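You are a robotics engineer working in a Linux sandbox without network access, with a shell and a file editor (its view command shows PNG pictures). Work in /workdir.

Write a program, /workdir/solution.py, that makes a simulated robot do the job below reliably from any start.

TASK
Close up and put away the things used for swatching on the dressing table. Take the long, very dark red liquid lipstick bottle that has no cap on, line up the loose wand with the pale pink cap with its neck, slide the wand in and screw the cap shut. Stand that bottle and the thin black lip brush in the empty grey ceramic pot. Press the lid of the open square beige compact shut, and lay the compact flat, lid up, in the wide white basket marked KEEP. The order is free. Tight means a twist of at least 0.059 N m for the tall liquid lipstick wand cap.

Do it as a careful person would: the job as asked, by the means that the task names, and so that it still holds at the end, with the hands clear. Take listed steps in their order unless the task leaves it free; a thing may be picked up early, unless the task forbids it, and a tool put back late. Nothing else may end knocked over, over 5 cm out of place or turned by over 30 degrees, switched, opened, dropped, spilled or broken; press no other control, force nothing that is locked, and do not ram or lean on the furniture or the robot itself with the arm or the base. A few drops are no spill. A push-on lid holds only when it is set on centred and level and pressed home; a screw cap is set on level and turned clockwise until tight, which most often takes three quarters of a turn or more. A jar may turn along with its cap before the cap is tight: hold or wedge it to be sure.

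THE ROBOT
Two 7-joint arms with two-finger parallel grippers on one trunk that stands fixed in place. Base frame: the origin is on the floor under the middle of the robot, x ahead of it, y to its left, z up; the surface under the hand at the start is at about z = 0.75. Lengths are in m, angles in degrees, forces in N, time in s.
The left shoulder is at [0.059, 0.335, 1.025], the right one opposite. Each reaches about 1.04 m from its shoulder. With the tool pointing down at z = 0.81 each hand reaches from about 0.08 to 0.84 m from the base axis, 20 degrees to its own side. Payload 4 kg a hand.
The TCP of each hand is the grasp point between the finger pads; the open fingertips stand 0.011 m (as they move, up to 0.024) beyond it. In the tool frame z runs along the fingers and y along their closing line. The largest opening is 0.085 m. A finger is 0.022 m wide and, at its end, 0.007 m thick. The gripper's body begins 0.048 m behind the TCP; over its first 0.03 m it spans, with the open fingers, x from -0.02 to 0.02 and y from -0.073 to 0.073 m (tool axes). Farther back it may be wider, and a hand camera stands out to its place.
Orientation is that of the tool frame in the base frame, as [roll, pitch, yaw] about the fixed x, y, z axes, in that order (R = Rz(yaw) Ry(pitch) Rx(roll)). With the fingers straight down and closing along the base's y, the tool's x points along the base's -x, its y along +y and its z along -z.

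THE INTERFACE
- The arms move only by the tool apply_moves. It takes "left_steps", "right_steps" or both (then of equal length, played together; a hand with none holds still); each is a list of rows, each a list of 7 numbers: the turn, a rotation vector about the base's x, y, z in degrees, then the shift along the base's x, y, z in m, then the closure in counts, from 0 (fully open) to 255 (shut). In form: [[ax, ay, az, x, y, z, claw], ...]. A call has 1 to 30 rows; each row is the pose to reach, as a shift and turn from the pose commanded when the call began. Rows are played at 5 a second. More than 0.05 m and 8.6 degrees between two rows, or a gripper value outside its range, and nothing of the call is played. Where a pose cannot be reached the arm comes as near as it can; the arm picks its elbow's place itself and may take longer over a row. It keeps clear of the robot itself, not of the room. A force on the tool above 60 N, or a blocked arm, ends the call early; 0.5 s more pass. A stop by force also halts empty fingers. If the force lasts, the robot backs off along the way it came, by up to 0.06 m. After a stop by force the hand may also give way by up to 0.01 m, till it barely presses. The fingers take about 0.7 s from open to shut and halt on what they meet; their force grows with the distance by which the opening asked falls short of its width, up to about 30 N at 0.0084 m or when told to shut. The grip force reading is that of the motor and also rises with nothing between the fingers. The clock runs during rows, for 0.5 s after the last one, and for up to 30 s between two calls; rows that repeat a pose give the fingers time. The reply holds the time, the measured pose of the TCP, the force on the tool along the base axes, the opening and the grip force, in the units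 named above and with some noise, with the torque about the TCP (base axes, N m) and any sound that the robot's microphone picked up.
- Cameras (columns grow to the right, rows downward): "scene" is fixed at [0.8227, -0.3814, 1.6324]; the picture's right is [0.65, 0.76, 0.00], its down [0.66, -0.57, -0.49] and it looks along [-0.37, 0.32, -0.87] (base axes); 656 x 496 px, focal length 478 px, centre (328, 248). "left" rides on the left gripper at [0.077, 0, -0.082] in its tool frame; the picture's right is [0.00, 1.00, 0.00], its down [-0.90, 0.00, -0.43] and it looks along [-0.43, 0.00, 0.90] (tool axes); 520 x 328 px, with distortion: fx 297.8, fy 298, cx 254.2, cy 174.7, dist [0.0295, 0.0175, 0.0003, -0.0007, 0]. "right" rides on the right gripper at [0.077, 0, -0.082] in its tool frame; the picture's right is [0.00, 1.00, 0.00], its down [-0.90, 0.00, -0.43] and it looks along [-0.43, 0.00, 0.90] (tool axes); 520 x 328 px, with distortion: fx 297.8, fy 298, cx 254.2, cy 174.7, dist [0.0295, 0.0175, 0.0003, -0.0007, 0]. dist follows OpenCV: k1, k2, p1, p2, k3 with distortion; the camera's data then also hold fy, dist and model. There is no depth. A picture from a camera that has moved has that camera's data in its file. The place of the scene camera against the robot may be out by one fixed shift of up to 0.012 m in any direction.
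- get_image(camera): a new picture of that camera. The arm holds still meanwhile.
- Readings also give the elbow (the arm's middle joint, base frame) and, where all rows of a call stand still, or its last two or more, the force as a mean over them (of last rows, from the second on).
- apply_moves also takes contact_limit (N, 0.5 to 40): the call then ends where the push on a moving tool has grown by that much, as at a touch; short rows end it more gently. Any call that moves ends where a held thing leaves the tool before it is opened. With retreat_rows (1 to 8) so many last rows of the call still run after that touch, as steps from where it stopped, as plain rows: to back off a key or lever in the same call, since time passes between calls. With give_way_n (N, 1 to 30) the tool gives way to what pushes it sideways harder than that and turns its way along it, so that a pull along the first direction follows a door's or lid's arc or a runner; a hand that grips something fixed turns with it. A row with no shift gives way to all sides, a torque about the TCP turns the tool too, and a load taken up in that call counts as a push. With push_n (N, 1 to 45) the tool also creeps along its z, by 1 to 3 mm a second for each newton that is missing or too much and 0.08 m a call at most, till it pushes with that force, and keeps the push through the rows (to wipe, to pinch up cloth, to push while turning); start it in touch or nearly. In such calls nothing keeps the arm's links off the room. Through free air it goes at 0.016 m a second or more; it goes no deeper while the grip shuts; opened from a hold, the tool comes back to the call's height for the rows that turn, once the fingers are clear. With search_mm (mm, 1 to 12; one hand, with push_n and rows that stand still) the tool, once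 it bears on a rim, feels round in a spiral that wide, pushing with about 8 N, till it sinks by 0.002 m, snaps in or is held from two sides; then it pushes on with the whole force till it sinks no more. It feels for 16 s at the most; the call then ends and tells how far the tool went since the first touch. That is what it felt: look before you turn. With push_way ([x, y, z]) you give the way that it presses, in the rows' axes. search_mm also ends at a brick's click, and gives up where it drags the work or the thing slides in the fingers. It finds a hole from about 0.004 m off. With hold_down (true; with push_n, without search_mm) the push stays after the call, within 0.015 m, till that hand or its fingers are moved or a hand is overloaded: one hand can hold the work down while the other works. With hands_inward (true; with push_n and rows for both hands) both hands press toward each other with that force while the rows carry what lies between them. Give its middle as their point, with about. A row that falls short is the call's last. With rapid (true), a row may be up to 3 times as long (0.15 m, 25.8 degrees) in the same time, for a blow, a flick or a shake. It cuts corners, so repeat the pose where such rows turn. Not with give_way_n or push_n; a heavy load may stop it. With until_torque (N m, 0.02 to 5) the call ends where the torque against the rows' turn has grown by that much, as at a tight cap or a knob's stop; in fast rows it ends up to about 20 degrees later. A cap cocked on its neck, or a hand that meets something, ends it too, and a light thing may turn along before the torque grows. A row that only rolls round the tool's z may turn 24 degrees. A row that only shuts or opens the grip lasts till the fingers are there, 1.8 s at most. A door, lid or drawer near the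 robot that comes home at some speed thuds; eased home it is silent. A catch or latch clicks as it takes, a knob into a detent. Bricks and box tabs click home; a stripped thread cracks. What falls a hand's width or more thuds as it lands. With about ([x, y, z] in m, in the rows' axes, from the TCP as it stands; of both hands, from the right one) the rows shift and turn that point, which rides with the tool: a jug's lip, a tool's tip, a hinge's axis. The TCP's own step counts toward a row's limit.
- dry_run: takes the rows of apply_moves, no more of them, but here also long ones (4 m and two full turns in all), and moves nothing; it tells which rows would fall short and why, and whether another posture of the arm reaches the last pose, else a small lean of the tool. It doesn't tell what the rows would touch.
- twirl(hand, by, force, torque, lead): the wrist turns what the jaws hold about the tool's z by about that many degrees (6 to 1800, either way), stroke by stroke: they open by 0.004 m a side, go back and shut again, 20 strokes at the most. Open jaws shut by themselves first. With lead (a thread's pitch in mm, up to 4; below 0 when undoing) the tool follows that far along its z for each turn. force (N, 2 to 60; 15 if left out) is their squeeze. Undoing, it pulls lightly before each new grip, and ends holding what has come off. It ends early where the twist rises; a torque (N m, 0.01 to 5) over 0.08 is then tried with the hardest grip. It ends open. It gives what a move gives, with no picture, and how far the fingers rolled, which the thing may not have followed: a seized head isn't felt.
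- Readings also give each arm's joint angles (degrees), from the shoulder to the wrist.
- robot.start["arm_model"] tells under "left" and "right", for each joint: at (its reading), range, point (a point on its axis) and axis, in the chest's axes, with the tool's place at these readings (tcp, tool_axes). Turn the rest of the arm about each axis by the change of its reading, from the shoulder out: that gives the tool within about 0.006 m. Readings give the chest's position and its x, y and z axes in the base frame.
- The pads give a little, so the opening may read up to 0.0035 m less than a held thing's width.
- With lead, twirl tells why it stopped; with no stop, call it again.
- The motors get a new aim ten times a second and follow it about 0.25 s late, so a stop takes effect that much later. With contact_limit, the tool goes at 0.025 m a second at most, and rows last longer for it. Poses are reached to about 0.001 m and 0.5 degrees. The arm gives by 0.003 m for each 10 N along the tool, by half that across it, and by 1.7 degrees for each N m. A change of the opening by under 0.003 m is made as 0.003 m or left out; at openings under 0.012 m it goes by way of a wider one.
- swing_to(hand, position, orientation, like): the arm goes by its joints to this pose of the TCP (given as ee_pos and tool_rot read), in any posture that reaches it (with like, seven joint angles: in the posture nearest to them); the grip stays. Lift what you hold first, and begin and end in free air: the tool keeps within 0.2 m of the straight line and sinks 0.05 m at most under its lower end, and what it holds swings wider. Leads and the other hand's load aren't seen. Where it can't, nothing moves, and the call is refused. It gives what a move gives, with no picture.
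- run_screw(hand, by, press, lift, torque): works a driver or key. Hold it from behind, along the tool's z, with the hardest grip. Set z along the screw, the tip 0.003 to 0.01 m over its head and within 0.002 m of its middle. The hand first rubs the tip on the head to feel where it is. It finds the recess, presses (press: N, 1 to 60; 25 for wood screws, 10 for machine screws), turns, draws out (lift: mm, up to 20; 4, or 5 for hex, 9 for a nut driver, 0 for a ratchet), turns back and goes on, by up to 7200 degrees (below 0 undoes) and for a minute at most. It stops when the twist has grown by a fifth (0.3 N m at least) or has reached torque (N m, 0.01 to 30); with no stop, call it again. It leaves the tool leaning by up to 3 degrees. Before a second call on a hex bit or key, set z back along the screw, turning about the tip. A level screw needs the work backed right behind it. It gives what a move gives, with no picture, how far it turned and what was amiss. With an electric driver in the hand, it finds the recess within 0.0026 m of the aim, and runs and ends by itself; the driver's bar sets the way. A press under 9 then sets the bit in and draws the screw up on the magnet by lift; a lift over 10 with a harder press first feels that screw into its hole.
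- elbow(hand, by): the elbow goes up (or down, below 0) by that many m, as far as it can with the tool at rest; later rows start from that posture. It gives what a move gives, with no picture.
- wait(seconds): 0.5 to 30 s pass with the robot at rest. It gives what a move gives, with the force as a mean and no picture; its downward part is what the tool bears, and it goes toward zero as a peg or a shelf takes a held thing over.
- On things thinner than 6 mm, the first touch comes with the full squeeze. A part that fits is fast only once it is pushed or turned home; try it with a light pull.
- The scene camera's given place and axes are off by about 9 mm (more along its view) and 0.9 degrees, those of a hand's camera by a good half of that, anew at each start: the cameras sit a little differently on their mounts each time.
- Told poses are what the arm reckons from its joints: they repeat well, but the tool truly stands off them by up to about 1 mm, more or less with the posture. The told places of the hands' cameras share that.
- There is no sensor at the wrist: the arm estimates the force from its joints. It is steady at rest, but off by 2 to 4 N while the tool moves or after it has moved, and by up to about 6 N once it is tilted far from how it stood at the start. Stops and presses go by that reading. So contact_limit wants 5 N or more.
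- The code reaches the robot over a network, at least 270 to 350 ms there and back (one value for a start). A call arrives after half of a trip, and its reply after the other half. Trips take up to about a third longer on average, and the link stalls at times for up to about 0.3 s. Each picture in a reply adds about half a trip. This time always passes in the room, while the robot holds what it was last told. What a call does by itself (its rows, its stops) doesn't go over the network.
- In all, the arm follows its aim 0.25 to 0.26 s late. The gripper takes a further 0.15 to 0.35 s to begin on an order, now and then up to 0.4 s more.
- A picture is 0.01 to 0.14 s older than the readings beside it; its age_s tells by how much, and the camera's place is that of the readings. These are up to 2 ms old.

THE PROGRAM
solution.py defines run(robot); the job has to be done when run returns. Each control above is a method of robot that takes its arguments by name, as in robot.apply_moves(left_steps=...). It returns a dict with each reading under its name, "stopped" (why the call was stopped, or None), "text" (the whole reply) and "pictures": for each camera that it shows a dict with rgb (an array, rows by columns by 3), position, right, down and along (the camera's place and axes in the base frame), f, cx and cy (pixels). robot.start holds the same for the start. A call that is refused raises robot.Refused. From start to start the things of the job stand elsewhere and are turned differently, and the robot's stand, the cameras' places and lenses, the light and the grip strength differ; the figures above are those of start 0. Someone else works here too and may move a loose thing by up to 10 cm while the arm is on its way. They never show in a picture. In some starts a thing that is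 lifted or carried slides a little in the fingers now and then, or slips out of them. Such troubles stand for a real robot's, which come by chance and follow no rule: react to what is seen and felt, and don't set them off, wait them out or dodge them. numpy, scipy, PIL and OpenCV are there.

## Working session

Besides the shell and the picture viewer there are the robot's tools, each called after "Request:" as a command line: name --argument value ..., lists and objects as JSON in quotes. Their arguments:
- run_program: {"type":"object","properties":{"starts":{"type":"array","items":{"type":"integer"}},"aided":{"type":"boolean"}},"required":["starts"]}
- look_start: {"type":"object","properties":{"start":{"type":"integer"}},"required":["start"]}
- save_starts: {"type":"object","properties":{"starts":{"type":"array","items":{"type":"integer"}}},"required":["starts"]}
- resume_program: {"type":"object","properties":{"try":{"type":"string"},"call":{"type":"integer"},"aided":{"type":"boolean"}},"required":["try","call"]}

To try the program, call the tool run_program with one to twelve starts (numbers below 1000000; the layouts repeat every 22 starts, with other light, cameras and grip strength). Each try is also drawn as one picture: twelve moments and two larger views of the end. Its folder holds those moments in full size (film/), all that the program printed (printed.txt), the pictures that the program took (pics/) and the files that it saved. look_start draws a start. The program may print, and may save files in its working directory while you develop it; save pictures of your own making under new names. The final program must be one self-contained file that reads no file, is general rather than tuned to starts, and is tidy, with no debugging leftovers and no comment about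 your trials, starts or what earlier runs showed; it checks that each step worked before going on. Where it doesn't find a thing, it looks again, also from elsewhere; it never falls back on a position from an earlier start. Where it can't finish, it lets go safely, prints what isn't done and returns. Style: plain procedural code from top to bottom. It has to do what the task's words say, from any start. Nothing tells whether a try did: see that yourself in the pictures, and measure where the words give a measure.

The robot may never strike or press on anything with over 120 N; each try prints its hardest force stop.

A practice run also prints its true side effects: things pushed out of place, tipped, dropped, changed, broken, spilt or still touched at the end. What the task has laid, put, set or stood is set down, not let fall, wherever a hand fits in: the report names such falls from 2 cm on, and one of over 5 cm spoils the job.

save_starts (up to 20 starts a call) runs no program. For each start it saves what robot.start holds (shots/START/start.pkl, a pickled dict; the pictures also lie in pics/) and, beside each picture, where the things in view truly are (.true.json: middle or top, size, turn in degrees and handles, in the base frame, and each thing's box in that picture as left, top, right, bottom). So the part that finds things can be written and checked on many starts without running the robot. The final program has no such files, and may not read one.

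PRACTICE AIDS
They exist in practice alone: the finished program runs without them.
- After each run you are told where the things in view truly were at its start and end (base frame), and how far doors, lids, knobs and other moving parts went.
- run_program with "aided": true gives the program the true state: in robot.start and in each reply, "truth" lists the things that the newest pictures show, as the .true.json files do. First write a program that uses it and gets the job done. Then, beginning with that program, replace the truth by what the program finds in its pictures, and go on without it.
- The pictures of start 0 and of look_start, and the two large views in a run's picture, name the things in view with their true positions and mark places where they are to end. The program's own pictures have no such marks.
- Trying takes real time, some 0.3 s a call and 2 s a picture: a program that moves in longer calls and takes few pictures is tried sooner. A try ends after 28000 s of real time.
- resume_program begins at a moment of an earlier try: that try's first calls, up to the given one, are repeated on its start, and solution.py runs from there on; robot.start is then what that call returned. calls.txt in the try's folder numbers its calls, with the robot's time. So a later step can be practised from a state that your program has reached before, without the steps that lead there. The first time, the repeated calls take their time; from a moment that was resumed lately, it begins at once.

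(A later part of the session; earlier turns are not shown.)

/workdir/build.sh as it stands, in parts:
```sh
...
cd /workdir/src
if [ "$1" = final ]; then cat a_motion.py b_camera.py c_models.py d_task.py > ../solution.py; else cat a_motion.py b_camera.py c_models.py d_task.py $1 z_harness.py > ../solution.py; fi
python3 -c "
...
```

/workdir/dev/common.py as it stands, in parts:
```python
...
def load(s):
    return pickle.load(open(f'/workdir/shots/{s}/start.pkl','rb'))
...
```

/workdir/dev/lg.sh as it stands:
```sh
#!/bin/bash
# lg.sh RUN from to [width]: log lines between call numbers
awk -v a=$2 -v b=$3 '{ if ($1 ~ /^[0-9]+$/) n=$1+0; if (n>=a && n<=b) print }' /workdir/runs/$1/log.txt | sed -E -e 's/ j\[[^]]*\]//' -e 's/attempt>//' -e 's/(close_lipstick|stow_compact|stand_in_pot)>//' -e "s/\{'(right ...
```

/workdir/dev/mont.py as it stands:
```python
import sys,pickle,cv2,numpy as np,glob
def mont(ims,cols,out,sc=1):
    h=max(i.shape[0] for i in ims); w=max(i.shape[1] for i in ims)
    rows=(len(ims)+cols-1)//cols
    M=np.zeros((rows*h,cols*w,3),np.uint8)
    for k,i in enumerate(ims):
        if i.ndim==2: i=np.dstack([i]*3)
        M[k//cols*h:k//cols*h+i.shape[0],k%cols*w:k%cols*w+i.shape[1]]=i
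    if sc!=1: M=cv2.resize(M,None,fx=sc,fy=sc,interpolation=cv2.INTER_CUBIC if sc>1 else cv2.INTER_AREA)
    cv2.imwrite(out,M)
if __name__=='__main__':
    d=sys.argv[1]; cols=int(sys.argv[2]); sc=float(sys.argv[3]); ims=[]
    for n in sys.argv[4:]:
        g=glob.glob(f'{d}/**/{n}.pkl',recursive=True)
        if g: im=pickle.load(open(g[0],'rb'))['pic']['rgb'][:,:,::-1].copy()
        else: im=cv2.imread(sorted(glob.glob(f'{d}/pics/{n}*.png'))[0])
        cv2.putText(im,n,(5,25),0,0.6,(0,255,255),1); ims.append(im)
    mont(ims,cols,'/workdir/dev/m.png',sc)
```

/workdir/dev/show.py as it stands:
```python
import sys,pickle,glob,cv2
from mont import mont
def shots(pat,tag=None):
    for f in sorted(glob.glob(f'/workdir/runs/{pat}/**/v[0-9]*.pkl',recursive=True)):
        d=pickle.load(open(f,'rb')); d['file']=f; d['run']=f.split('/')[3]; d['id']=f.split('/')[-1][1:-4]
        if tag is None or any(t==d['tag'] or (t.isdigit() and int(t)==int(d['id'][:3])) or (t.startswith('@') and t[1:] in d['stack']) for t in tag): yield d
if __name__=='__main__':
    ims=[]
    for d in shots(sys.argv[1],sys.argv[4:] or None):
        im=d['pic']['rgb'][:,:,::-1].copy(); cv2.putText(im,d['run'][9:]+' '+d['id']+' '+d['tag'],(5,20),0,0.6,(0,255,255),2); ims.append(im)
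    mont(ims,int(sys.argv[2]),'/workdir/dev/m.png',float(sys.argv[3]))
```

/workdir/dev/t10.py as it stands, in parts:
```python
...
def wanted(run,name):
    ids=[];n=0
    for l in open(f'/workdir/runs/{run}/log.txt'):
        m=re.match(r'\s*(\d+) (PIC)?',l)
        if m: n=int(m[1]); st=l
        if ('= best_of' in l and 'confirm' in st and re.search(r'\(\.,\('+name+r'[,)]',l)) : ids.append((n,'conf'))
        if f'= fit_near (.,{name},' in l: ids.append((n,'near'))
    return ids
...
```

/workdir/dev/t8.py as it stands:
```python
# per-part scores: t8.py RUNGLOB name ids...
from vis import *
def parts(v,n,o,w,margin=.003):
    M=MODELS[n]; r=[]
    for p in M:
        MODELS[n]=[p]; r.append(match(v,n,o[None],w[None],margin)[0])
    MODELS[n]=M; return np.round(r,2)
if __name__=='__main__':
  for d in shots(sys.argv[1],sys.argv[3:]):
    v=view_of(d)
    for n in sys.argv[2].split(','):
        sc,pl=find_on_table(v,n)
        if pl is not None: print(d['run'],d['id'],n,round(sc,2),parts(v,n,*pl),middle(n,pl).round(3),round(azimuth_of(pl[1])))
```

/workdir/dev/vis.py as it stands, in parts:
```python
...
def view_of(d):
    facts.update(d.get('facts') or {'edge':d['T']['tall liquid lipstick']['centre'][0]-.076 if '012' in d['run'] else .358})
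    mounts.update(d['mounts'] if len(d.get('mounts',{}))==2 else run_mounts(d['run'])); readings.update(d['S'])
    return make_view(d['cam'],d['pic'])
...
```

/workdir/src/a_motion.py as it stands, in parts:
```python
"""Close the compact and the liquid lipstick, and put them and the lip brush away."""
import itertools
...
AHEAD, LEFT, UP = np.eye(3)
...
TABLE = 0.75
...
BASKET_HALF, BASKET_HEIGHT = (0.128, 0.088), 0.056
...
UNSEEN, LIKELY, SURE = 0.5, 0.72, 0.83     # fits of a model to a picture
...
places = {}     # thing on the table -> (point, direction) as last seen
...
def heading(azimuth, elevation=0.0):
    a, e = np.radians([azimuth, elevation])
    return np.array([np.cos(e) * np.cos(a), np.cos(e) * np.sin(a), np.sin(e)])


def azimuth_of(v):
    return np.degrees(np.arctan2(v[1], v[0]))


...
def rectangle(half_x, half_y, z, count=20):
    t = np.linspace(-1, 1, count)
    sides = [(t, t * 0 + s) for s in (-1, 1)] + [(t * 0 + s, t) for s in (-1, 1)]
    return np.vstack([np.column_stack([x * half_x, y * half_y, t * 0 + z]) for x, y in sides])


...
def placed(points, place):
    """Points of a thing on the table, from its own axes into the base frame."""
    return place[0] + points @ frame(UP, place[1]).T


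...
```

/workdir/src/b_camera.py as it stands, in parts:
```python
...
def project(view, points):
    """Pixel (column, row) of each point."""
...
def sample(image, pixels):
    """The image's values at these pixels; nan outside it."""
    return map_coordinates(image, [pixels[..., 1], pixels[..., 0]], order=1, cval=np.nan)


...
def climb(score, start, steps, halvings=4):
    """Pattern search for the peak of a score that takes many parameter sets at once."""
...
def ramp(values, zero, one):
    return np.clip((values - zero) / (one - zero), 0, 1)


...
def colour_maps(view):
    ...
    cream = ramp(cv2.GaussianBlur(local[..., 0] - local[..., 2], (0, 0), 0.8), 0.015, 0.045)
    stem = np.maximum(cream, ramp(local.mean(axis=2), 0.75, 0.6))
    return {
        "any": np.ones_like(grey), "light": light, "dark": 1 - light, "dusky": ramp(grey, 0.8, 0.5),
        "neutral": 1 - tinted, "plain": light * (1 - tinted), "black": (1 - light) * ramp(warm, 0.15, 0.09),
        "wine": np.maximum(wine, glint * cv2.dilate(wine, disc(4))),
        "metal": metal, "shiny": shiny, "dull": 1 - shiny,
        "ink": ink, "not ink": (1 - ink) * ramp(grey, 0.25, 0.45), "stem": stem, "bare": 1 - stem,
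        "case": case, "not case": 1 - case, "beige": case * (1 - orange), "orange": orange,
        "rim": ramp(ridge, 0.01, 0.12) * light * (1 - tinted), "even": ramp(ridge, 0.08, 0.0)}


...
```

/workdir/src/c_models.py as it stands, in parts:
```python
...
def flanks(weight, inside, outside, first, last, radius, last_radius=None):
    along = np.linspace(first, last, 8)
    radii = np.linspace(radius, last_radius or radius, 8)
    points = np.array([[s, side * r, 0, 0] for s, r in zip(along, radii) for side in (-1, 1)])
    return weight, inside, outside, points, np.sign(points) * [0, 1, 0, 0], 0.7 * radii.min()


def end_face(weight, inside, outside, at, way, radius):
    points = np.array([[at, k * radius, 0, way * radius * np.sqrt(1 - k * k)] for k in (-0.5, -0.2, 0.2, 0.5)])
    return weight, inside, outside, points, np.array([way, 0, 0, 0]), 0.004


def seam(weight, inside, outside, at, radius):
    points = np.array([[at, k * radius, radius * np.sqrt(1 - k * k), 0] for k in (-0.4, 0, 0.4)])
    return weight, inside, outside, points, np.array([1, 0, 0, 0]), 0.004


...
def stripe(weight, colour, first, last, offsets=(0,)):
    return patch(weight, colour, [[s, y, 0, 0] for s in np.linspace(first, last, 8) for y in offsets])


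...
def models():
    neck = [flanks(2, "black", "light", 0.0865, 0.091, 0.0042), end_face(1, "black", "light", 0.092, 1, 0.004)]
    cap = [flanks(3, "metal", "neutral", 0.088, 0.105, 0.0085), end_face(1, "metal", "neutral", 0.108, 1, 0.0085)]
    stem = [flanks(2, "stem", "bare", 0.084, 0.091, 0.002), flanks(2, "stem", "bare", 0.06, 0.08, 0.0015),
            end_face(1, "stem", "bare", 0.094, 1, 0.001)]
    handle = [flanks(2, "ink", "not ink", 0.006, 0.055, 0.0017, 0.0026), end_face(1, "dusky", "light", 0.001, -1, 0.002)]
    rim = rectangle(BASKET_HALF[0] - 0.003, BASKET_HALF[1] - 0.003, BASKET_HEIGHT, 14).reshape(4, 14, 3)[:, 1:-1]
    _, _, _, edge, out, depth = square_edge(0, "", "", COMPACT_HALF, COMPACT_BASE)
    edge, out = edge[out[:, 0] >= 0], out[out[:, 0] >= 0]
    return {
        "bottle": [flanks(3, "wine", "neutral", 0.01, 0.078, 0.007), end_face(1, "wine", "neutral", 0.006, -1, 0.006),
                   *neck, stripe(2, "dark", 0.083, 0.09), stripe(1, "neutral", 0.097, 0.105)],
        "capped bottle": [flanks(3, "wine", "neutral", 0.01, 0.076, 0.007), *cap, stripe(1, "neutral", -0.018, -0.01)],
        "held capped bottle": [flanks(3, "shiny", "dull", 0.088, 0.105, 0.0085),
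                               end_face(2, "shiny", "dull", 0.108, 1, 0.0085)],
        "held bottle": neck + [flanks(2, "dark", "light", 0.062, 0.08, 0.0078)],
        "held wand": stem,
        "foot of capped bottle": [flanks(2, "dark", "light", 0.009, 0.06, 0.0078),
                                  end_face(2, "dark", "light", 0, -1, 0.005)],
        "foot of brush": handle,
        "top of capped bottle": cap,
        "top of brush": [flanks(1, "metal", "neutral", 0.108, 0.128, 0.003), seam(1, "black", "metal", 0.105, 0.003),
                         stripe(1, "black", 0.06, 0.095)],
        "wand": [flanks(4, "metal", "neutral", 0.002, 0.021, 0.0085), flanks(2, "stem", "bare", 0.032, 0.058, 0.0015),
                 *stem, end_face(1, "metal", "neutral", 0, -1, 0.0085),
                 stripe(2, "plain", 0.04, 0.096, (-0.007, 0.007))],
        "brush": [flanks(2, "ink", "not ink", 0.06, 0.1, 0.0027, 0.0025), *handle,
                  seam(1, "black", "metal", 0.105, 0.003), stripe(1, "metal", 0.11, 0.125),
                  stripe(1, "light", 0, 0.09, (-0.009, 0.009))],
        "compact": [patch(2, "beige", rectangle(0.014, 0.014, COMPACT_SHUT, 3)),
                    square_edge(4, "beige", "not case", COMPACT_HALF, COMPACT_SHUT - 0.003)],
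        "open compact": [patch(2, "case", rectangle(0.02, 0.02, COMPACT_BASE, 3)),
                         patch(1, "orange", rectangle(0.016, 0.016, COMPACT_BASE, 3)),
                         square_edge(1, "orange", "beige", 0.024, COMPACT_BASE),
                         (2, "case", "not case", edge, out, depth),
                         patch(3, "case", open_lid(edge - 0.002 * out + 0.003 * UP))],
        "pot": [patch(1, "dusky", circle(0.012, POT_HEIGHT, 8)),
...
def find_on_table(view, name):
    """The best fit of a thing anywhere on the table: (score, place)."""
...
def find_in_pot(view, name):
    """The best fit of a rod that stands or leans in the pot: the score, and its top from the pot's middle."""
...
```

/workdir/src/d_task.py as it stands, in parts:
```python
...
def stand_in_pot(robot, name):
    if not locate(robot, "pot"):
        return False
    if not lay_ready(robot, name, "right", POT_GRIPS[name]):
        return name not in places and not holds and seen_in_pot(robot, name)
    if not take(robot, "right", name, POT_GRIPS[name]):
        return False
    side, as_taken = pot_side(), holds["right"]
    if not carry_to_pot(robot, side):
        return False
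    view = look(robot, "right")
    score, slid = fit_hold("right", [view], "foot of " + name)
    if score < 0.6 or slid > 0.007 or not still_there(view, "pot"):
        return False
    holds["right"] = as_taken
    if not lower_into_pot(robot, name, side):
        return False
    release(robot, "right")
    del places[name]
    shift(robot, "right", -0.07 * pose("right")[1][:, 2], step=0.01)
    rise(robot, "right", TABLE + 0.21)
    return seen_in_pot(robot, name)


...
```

```bash
cd /workdir/dev && ./lg.sh 017_start75 36 42 200; ./lg.sh 017_start81 33 37 200; python3 t8.py 017_start83 basket 51; python3 - <<'E'
from vis import *
ims=[]
for r,c in (('017_start83','51'),('016_start77','48'),('017_start78','202')):
    d=next(shots(r,[c])); v=view_of(d)
    ims.append(np.hstack([v['rgb'][:,:,::-1],cv2.cvtColor((np.nan_to_num(v['colours']['rim'],nan=.5)*255).astype(np.uint8),cv2.COLOR_GRAY2BGR)]))
cv2.imwrite('m.png',np.vstack(ims))
E
```

```text
 36 t88 l take p[.3434,-.0159,.791] F[.3,-1.2,-.3] w.0852/.0 cmp((.419,.025,.754),-119.0,0)
 37 t90 l take>feel p[.3423,-.0171,.7718] F[-.1,-.4,.5] w.0852/.1 
 38 t93 l take>feel p[.3425,-.0176,.7621] F[-.3,-.1,4.7] w.0824/1.4 STOP:F8 
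 = feel (.,left,[.3428,-.017,.7617],.) -> .0004 
 39 t94 l take p[.3437,-.0166,.7676] F[-.4,-1.0,-1.6] w.0824/.1 
 40 t96 l take>set_fingers p[.3435,-.0183,.7743] F[.7,-2.3,.0] w.0/35.8 STOP:stopped in row 1 (left hand): the held thing left the tool; 
 41 t98 l take>release>set_fingers p[.343,-.0181,.7746] F[.8,-1.3,-.6] w.0792/.1 
 = take (.,left,compact,(0,1,0)) -> False 
 = stow_compact (.) -> False 
 42 t100 l free_hands>park>travel>rise p[.3437,-.0182,.8797] F[1.2,.2,-.5] w.0792/.1 
 33 PIC left take 
 = fit_near (.,compact,([.4793,-.013,.75],[.5817,-.8134,.0])) -> (1.0000,([.4793,-.012,.75],[.5817,-.8134,.0]))
 = still_there (.,compact) -> True 
 34 t77 l take p[.4789,-.0117,.792] F[-.8,2.0,1.3] w.0851/.0 cmp((.458,-.063,.754),32.0,0)
 35 t79 l take>feel p[.4793,-.0114,.7759] F[2.3,3.5,1.6] w.0851/.0 STOP:F5 cmp((.458,-.064,.754),32.0,0)
 36 t80 l take>feel p[.4796,-.0118,.7758] F[1.2,1.7,.7] w.0851/.1 STOP:F2 
 = feel (.,left,[.4793,-.012,.7617],.) -> .0141 
 = take (.,left,compact,(0,1,0)) -> False 
 = stow_compact (.) -> False 
 37 t82 l free_hands>park>travel>rise p[.479,-.0114,.8798] F[.1,.7,-.4] w.0851/.1 
017_start83 051l basket 0.73 [0.88 0.88 0.66 0.54] [0.651 0.017 0.75 ] 109
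```

View /workdir/dev/m.png

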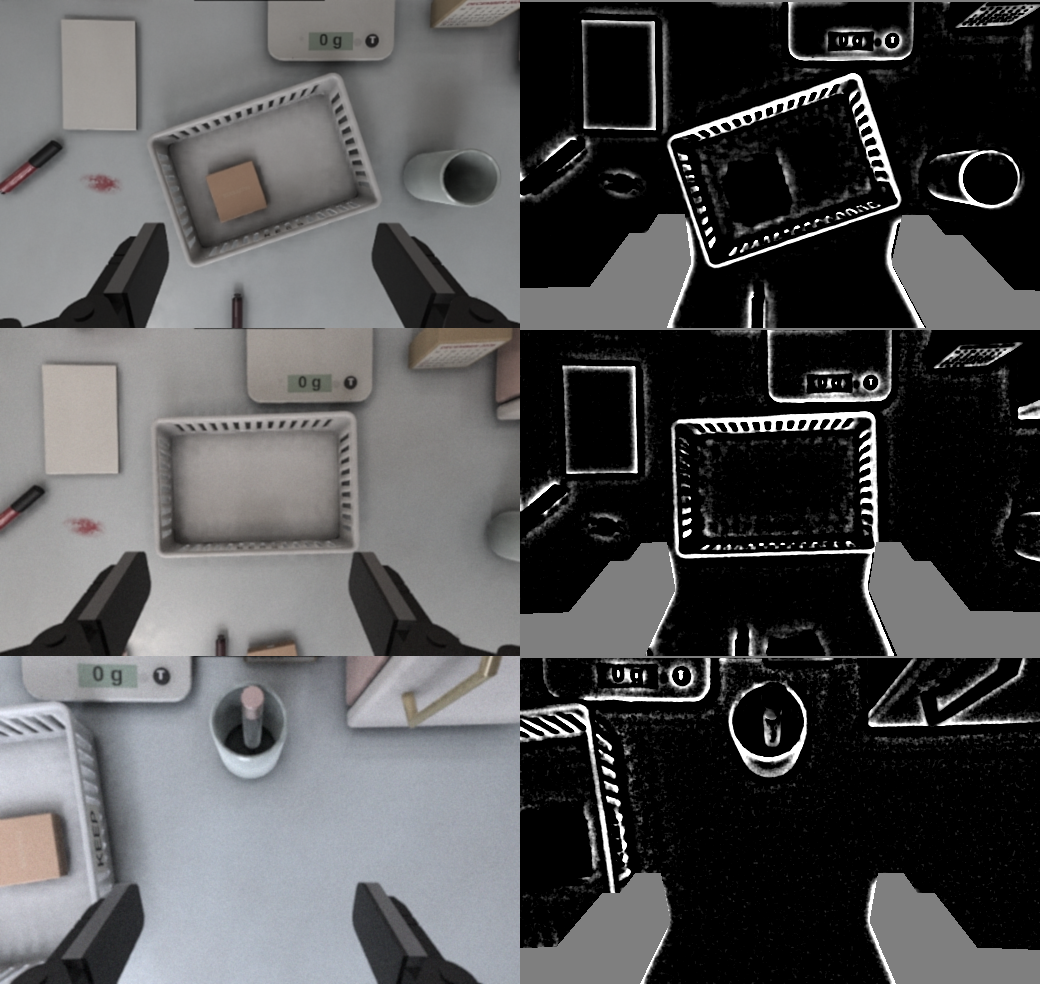

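```bash
cd /workdir/dev && cat > t12.py <<'E'
from vis import *
from t10 import wanted
out=[]
for r in sorted(glob.glob('/workdir/runs/01[567]*')):
    run=r.split('/')[-1]
    for n,k in wanted(run,'basket')[:1]:
        d=pickle.load(open(glob.glob(f'{r}/v{n:03d}?.pkl')[0],'rb')); d['run']=run; v=view_of(d)
        sc,pl=find_on_table(v,'basket'); rim=cv2.GaussianBlur(np.nan_to_num(v['colours']['rim']),(0,0),1)
        def score(T):
            return np.array([np.nan_to_num(sample(rim,project(v,placed(rectangle(t[3],t[4],BASKET_HEIGHT,14),(np.array([t[0],t[1],TABLE]),heading(t[2])))))).mean() for t in T])
        b=climb(score,np.r_[pl[0][:2],azimuth_of(pl[1]),.125,.085],np.array([.001,.001,.3,.001,.001]),3)
        out.append([sc,*b[3:]*1000]); 
print(np.round(out,2).T); print(np.mean(out,0))
E
python3 t12.py
```

```text
[[  0.99   0.92   1.     0.88   1.     0.98   0.9    0.93   0.98   0.92
    1.     0.91   0.99   0.95   0.86   1.     0.89   0.99   0.95   0.97
    0.98   0.96   0.91   1.  ]
 [123.25 123.5  124.25 123.   123.25 124.   123.75 123.25 123.5  123.5
  124.25 123.25 123.5  123.5  123.   124.25 123.25 123.5  123.75 124.25
  124.5  123.75 123.25 124.25]
 [ 83.75  84.    83.75  83.25  83.75  83.75  84.    83.5   83.25  83.75
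   84.5   83.5   83.5   83.75  83.5   84.5   83.25  84.    84.    84.
   84.25  84.    83.5   84.5 ]]
[  0.95276167 123.64583333  83.8125    ]
```

```bash
cd /workdir && sed -i 's/rim = rectangle(BASKET_HALF\[0\] - 0.003, BASKET_HALF\[1\] - 0.003, BASKET_HEIGHT, 14)/rim = rectangle(*np.subtract(BASKET_HALF, 0.0043), BASKET_HEIGHT, 14)/' src/c_models.py && cd dev && cat > t13.py <<'E'
# in-pot scores for both rods in every seen_in_pot view
from vis import *
ims=[]; S={}
for d in shots(sys.argv[1],['@seen_in_pot']):
    v=view_of(d); places.clear(); places.update(d['places']); T=d['T']
    r={}
    for n,k in (('capped bottle','tall liquid lipstick'),('brush','lip brush')):
        inp=np.linalg.norm(np.subtract(T[k]['centre'][:2],places['pot'][0][:2]))<.04
        r[n]=find_in_pot(v,n)[0]; S.setdefault((n,bool(inp)),[]).append((round(float(r[n]),2),d['run'][1:3]+'/'+d['run'][9:]+':'+d['id'][:3]))
    if inp and r['brush']<float(sys.argv[2]) or not inp and r['brush']>float(sys.argv[3]):
        c=project(v,places['pot'][0]+.09*UP).astype(int); im=cv2.copyMakeBorder(v['rgb'][:,:,::-1],60,60,60,60,0)[c[1]+15:c[1]+105,c[0]:c[0]+120]
        me=cv2.copyMakeBorder(cv2.cvtColor((np.nan_to_num(v['colours']['metal'])*255).astype(np.uint8),8),60,60,60,60,0)[c[1]+15:c[1]+105,c[0]:c[0]+120]
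        im=cv2.resize(np.vstack([im,me]),None,fx=2.5,fy=2.5,interpolation=cv2.INTER_CUBIC); cv2.putText(im,f"{d['run'][9:]}:{d['id']} {r['brush']:.2f}",(3,14),0,.5,(0,255,255),1); ims.append(im)
for k,s in S.items(): print(k,len(s),sorted(s,reverse=not k[1])[:7])
if ims: mont(ims[:10],5,'m.png',1)
E
python3 t13.py '01[4-7]*' .85 .7; python3 t10.py '01[567]*' basket | grep -v other
```

```text
('capped bottle', True) 50 [(0.83, '16/75:401'), (0.9, '17/79:213'), (0.91, '17/79:169'), (0.93, '17/85:271'), (0.94, '16/72:237'), (0.95, '16/14:231'), (0.95, '16/72:170')]
('brush', False) 25 [(0.88, '17/68:183'), (0.88, '15/2:423'), (0.79, '17/78:199'), (0.79, '16/76:168'), (0.79, '15/1:165'), (0.79, '15/18:197'), (0.78, '16/70:196')]
('brush', True) 26 [(0.72, '17/85:271'), (0.76, '17/83:212'), (0.77, '17/85:267'), (0.77, '17/85:269'), (0.79, '17/75:232'), (0.8, '16/71:203'), (0.83, '17/79:213')]
('capped bottle', False) 1 [(0.31, '16/74:235')]
basket conf 57 score [0.88 0.93 0.97] err [2.8 5.2 5.9] low ['17/75:50 0.88', '17/82:49 0.90', '17/75:32 0.92', '16/14:30 0.92'] 
```

View /workdir/dev/m.png

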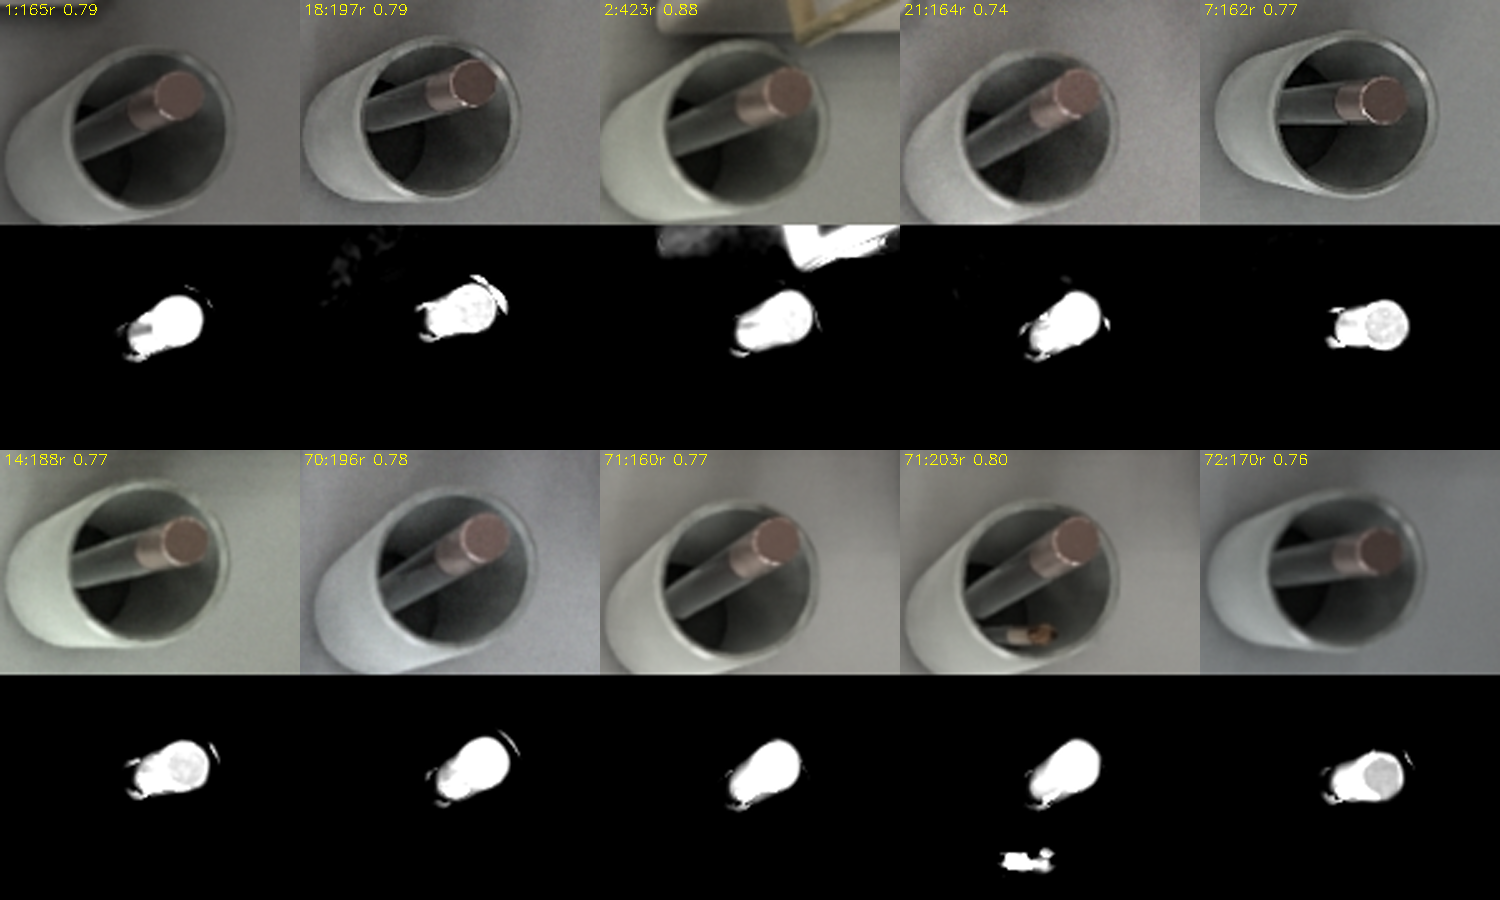

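```bash
cd /workdir && cat > dev/sub.py <<'E'
def sub(p,*pairs):
    p='/workdir/src/'+p; s=open(p).read()
    for a,b in pairs:
        assert s.count(a)==1,(p,a,s.count(a))
        s=s.replace(a,b)
    open(p,'w').write(s)
E
cd dev && python3 - <<'E'
from sub import sub
sub('c_models.py',('''        "top of brush": [flanks(1, "metal", "neutral", 0.108, 0.128, 0.003), seam(1, "black", "metal", 0.105, 0.003),
                         stripe(1, "black", 0.06, 0.095)],
''','''        "top of brush": [stripe(1, "black", 0.07, 0.095), stripe(1, "shiny", 0.11, 0.13), stripe(1, "brown", 0.134, 0.142),
                         *(stripe(1, "neutral", 0.11, 0.14, [y]) for y in (-0.0075, 0.0075))],
'''))
sub('b_camera.py',('"orange": orange,','"orange": orange,\n        "brown": ramp(warm, 0.16, 0.26),'))
E
python3 t13.py '01[4-7]*' .85 .65
```

```text
('capped bottle', True) 50 [(0.83, '16/75:401'), (0.9, '17/79:213'), (0.91, '17/79:169'), (0.93, '17/85:271'), (0.94, '16/72:237'), (0.95, '16/14:231'), (0.95, '16/72:170')]
('brush', False) 25 [(0.69, '17/74:180'), (0.67, '17/81:181'), (0.66, '16/75:166'), (0.65, '16/76:168'), (0.64, '17/68:183'), (0.64, '16/72:170'), (0.63, '16/71:160')]
('brush', True) 26 [(0.83, '17/85:271'), (0.89, '17/78:283'), (0.94, '17/79:213'), (0.96, '17/83:212'), (0.97, '16/70:240'), (0.97, '17/75:232'), (0.97, '17/85:269')]
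('capped bottle', False) 1 [(0.31, '16/74:235')]
```

View /workdir/dev/m.png

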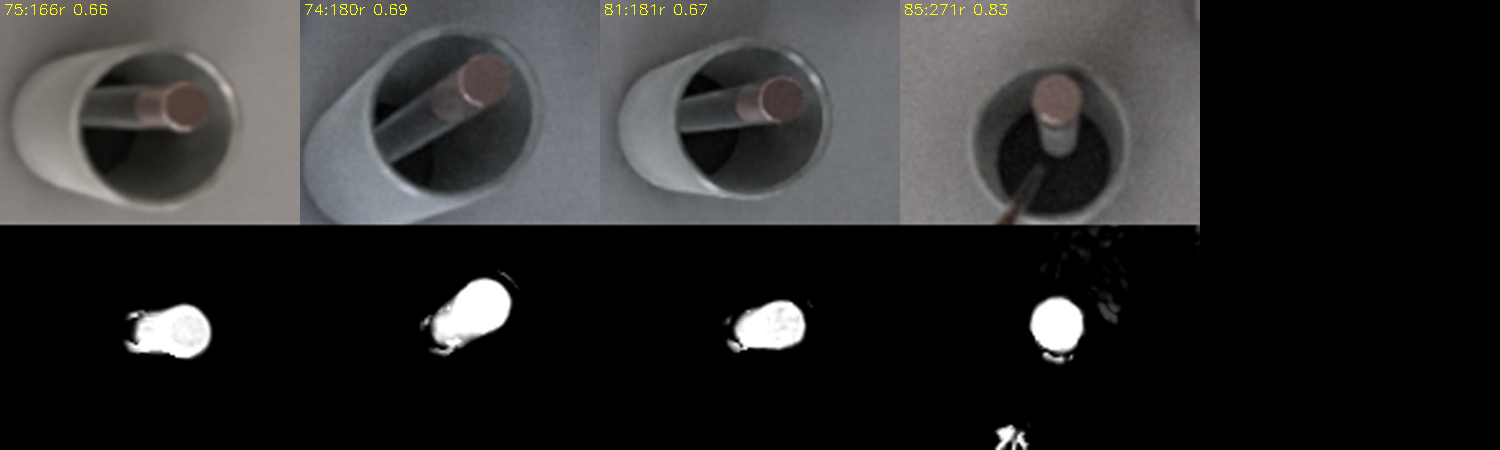

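```bash
cd /workdir/dev && python3 t7.py '01[67]*' stand_in 'start85' 'start86 2' 'start72 2' 'start75' | sed 's/\[[0-9. ]*\] mv/ mv/' | awk '{printf "%s%s", $0, (NR%2?"   ||  ":"\n")}'
```

```text
start14 177r | capped 0.97 mv5.6 e[ 2.5 -2.1 -3.2]   ||  start14 221r | brush 1.00 mv4.9 e[-0.4  0.6  3.4]
start70 186r | capped 0.97 mv2.8 e[ 1.  -1.3 -0.9]   ||  start70 230r | brush 0.97 mv3.5 e[0.6 0.4 2.5]
start71 150r | capped 0.98 mv4.4 e[ 1.5 -1.3 -0.4]   ||  start71 193r | brush 1.00 mv6.0 e[-1.7 -0.2  4.5]
start72 160r | capped 0.95 mv3.4 e[ 2.  -1.3 -1.4]   ||  start72 203r | brush 0.57 mv7.7 e[ 17.7 -10.5  18. ]
start72 227r | brush 0.98 mv4.2 e[-0.8 -0.4  3.3]   ||  start74 225r | brush 1.00 mv3.2 e[-0.4 -1.3 -0.6]
start75 156r | capped 0.99 mv5.2 e[ 3.   0.7 -2.8]   ||  start76 158r | capped 0.96 mv6.1 e[ 2.8 -2.  -2.8]
start76 202r | brush 0.98 mv4.2 e[-0.2 -0.1  3. ]   ||  start77 320r | capped 0.99 mv2.5 e[ 0.6 -0.7 -0.8]
start77 364r | brush 1.00 mv3.5 e[-0.9  0.5  1.1]   ||  start68 173r | capped 0.98 mv5.2 e[ 2.3 -2.5 -4.7]
start68 218r | brush 0.97 mv3.0 e[-1.   0.1  1.4]   ||  start74 170r | capped 0.94 mv4.2 e[ 2.7 -0.9 -3.6]
start74 217r | brush 1.00 mv3.8 e[-0.7 -0.5  1.4]   ||  start75 176r | capped 0.99 mv6.6 e[ 3.8  0.3 -3.2]
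start75 222r | brush 1.00 mv4.6 e[ 0.  -0.4  2. ]   ||  start78 189r | capped 0.93 mv5.2 e[ 1.5 -0.3 -1.3]
start78 273r | brush 0.98 mv3.1 e[-0.5  0.1  2.7]   ||  start79 159r | capped 0.96 mv3.4 e[ 1.6 -1.  -3. ]
start79 203r | brush 1.00 mv2.7 e[-0.8 -0.1  0.5]   ||  start81 171r | capped 0.96 mv4.6 e[ 1.5 -1.7 -2.5]
start81 215r | brush 0.96 mv3.2 e[-0.5 -0.6  0.9]   ||  start82 155r | capped 0.99 mv2.9 e[ 1.5  0.1 -3.7]
start82 201r | brush 1.00 mv5.1 e[-0.6  0.3  1.2]   ||  start83 158r | capped 0.98 mv5.8 e[ 2.9 -0.3 -2.1]
start83 202r | brush 1.00 mv5.8 e[-0.8  0.7  3. ]   ||  start85 157r | capped 0.96 mv7.2 e[ 5.4 -1.1 -1.1]
start85 185r | capped 0.97 mv8.4 e[ 5.7 -1.2 -2.3]   ||  start85 212r | capped 0.97 mv5.3 e[ 4.3 -0.8  0.1]
start85 257r | brush 1.00 mv3.5 e[ 0.5 -0.1  3.6]   ||  start86 158r | capped 0.95 mv5.4 e[ 2.6 -3.2 -3. ]
start86 203r | brush 0.49 mv5.0 e[ 21.9 -10.3  23.1]   ||  start86 230r | brush 0.99 mv2.9 e[-0.5 -1.6  0.5]
```

View /workdir/dev/m.png

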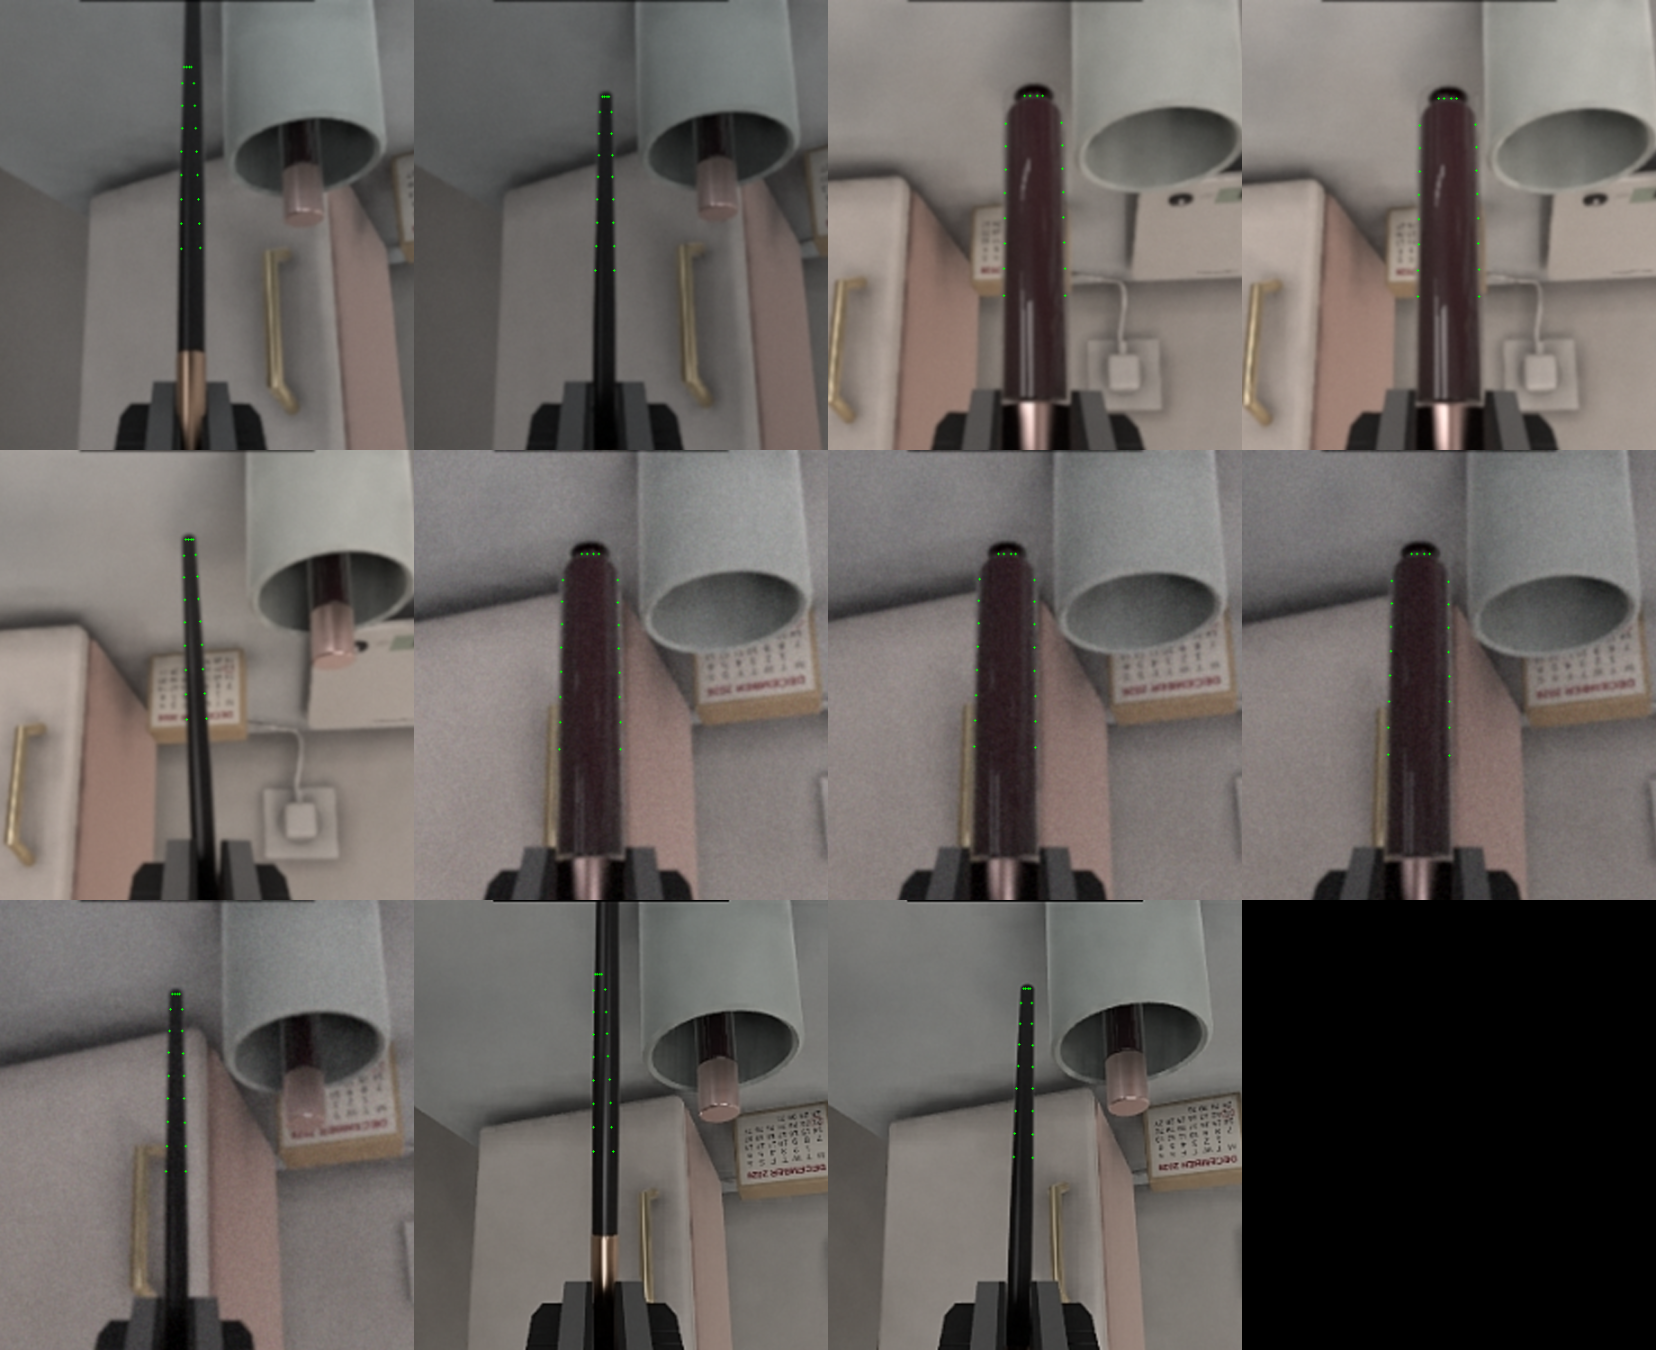

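```bash
cd /workdir/dev && python3 - <<'E'
from sub import sub
sub('c_models.py',
('''    handle = [flanks(2, "ink", "not ink", 0.006, 0.055, 0.0017, 0.0026), end_face(1, "dusky", "light", 0.001, -1, 0.002)]
''','''    butt = end_face(1, "dusky", "light", 0.001, -1, 0.002)
'''),
('end_face(2, "dark", "light", 0, -1, 0.005)','end_face(2, "dark", "light", -0.002, -1, 0.005)'),
('"foot of brush": handle,','"foot of brush": [flanks(2, "ink", "not ink", 0.006, 0.055, 0.0021, 0.0033), butt],'),
('''0.06, 0.1, 0.0027, 0.0025), *handle,
''','''0.06, 0.1, 0.0027, 0.0025),
                  flanks(2, "ink", "not ink", 0.006, 0.055, 0.0017, 0.0026), butt,
'''))
sub('d_task.py',('if score < 0.6 or slid > 0.007 or','if score < LIKELY or slid > 0.009 or'))
E
python3 t7.py '01[67]*' stand_in | awk '{print $4,$5,$6}' | sed 's/\[[0-9. ]*\]//' | sort | tr '\n' ';' | sed 's/capped //g; s/brush //g'
```

```text
0.43 mv8.3;0.57 mv7.0;0.96 mv0.9;0.96 mv3.4;0.97 mv1.7;0.97 mv3.7;0.98 mv3.9;0.98 mv4.4;0.99 mv3.3;0.99 mv3.6;0.99 mv3.9;1.00 mv1.9;1.00 mv2.8;1.00 mv3.5;1.00 mv3.8;1.00 mv4.1;1.00 mv4.7;1.00 mv5.0;1.00 mv6.2;0.92 mv5.8;0.93 mv4.2;0.96 mv4.3;0.96 mv4.7;0.96 mv6.6;0.96 mv7.6;0.97 mv3.7;0.97 mv4.0;0.97 mv5.1;0.97 mv5.7;0.97 mv6.6;0.97 mv7.9;0.98 mv5.4;0.98 mv7.8;0.99 mv2.6;0.99 mv4.7;0.99 mv5.5;0.99 mv5.8;0.99 mv6.7;
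```

```bash
cd /workdir/dev && for c in "0.0072 0" "0.0072 -0.001" "0.0069 0" "0.0074 0.001"; do set -- $c; sed -i -E "s/(\"dark\", \"light\", 0.009, 0.06, )[0-9.]+/\1$1/; s/(end_face\(2, \"dark\", \"light\", )[-0-9.]+/\1$2/" ../src/c_models.py; echo $c; python3 t7.py '01[67]*' stand_in | grep capped | sed -E 's/.*mv([0-9.]+) e\[(.*)\]/\1 \2/' | python3 -c "
import sys,numpy as np
a=np.loadtxt(sys.stdin); print(a.mean(0).round(1),a[:,0].max())"; done
```

```text
0.0072 0
[ 4.5 -0.3 -0.   1.9] 6.3
0.0072 -0.001
[ 5.3 -0.2 -0.   2.8] 7.5
0.0069 0
[ 7.5 -1.7  0.5  4.1] 10.9
0.0074 0.001
[ 2.8  0.6 -0.3 -0.4] 4.9
```

```bash
cd /workdir/dev && ./lg.sh 016_start72 84 100 230 | grep -vE 'PIC|= feel'
```

```text
 = fit_hold (left,(.,.),held wand) -> (.9863,.0002) ([-.0146,.0011,.0111],[.7615,-.0,.6482]) err[-1.7,1.1,2.1]
 = fit_hold (right,(.,.),held bottle) -> (.9122,.0002) ([-.0431,-.0006,.0149],[.9998,.015,.0115]) err[-1.8,-.7,1.3]
 = line_up (.,[.503,-.1,.75]) -> True 
 86 t176 l insert_wand p[.4483,-.0549,.8626] F[-1.2,-1.3,-.5] w.0168/40.6 wand((.475,-.083,.832),-110.0,70)
 87 t180 l insert_wand>feel p[.4934,-.0825,.8439] F[-1.3,-.2,-.2] w.0168/40.8 wand((.52,-.11,.813),-110.0,70)
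 88 t182 l insert_wand>feel p[.5011,-.0878,.8407] F[-1.3,.1,-.1] w.0168/41.0 STOP:F8 bot((.542,-.123,.804),-146.0,70) wand((.529,-.115,.81),-109.0,70)
 89 t183 l insert_wand>set_fingers p[.5012,-.0878,.8407] F[-.4,-.6,-.8] w.0315/.0 
 90 t185 l insert_wand p[.4909,-.046,.9079] F[.1,-2.2,-1.4] w.0315/.0 
 = insert_wand (.,[.503,-.1,.75]) -> True 
 91 t186 l screw_cap>rise p[.4908,-.045,.9503] F[-1.0,-1.9,-1.7] w.0315/.2 
 92 t189 r screw_cap p[.5022,-.1257,.8114] F[.9,1.5,-1.1] w.0168/.2 bot((.504,-.112,.794),168.0,29) wand((.504,-.104,.808),-111.0,29)
 93 t190 r screw_cap p[.5034,-.126,.8114] F[.2,2.7,-.9] w.0/29.2 STOP:stopped in row 1 (right hand): the held thing left the tool; bot((.507,-.096,.758),175.0,90) wand((.508,-.08,.758),175.0,90)
 = screw_cap (.,[.503,-.1,.75]) -> False 
 = close_lipstick (.) -> False 
 94 t192 r free_hands>release>set_fingers p[.5034,-.1261,.8113] F[-.1,2.0,.0] w.0281/.0 
 95 t193 r free_hands>rise p[.5028,-.1259,.8802] F[-1.1,1.4,-.9] w.0281/.0 
 96 t198 r LOC>make_room>park>travel p[.4201,-.3807,1.0004] F[.6,2.8,.9] w.0281/.2 
 97 t200 l LOC>travel p[.4725,-.0787,.9239] F[.2,-.3,.0] w.0851/.0 
 = best_of (.,(capped bottle,bottle)) -> (.9968,([.4998,-.1405,.7585],[.1045,.9945,.0]),capped bottle) 
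 99 t202 l lay_ready>LOC>travel p[.4698,-.0865,.9222] F[.7,-1.2,.0] w.0851/.0 
 = best_of (.,(capped bottle)) -> (.9963,([.4993,-.1407,.7585],[.1083,.9941,.0]),capped bottle) 
 = lay_ready (.,capped bottle,right,(.0450,1,0)) -> True 
```

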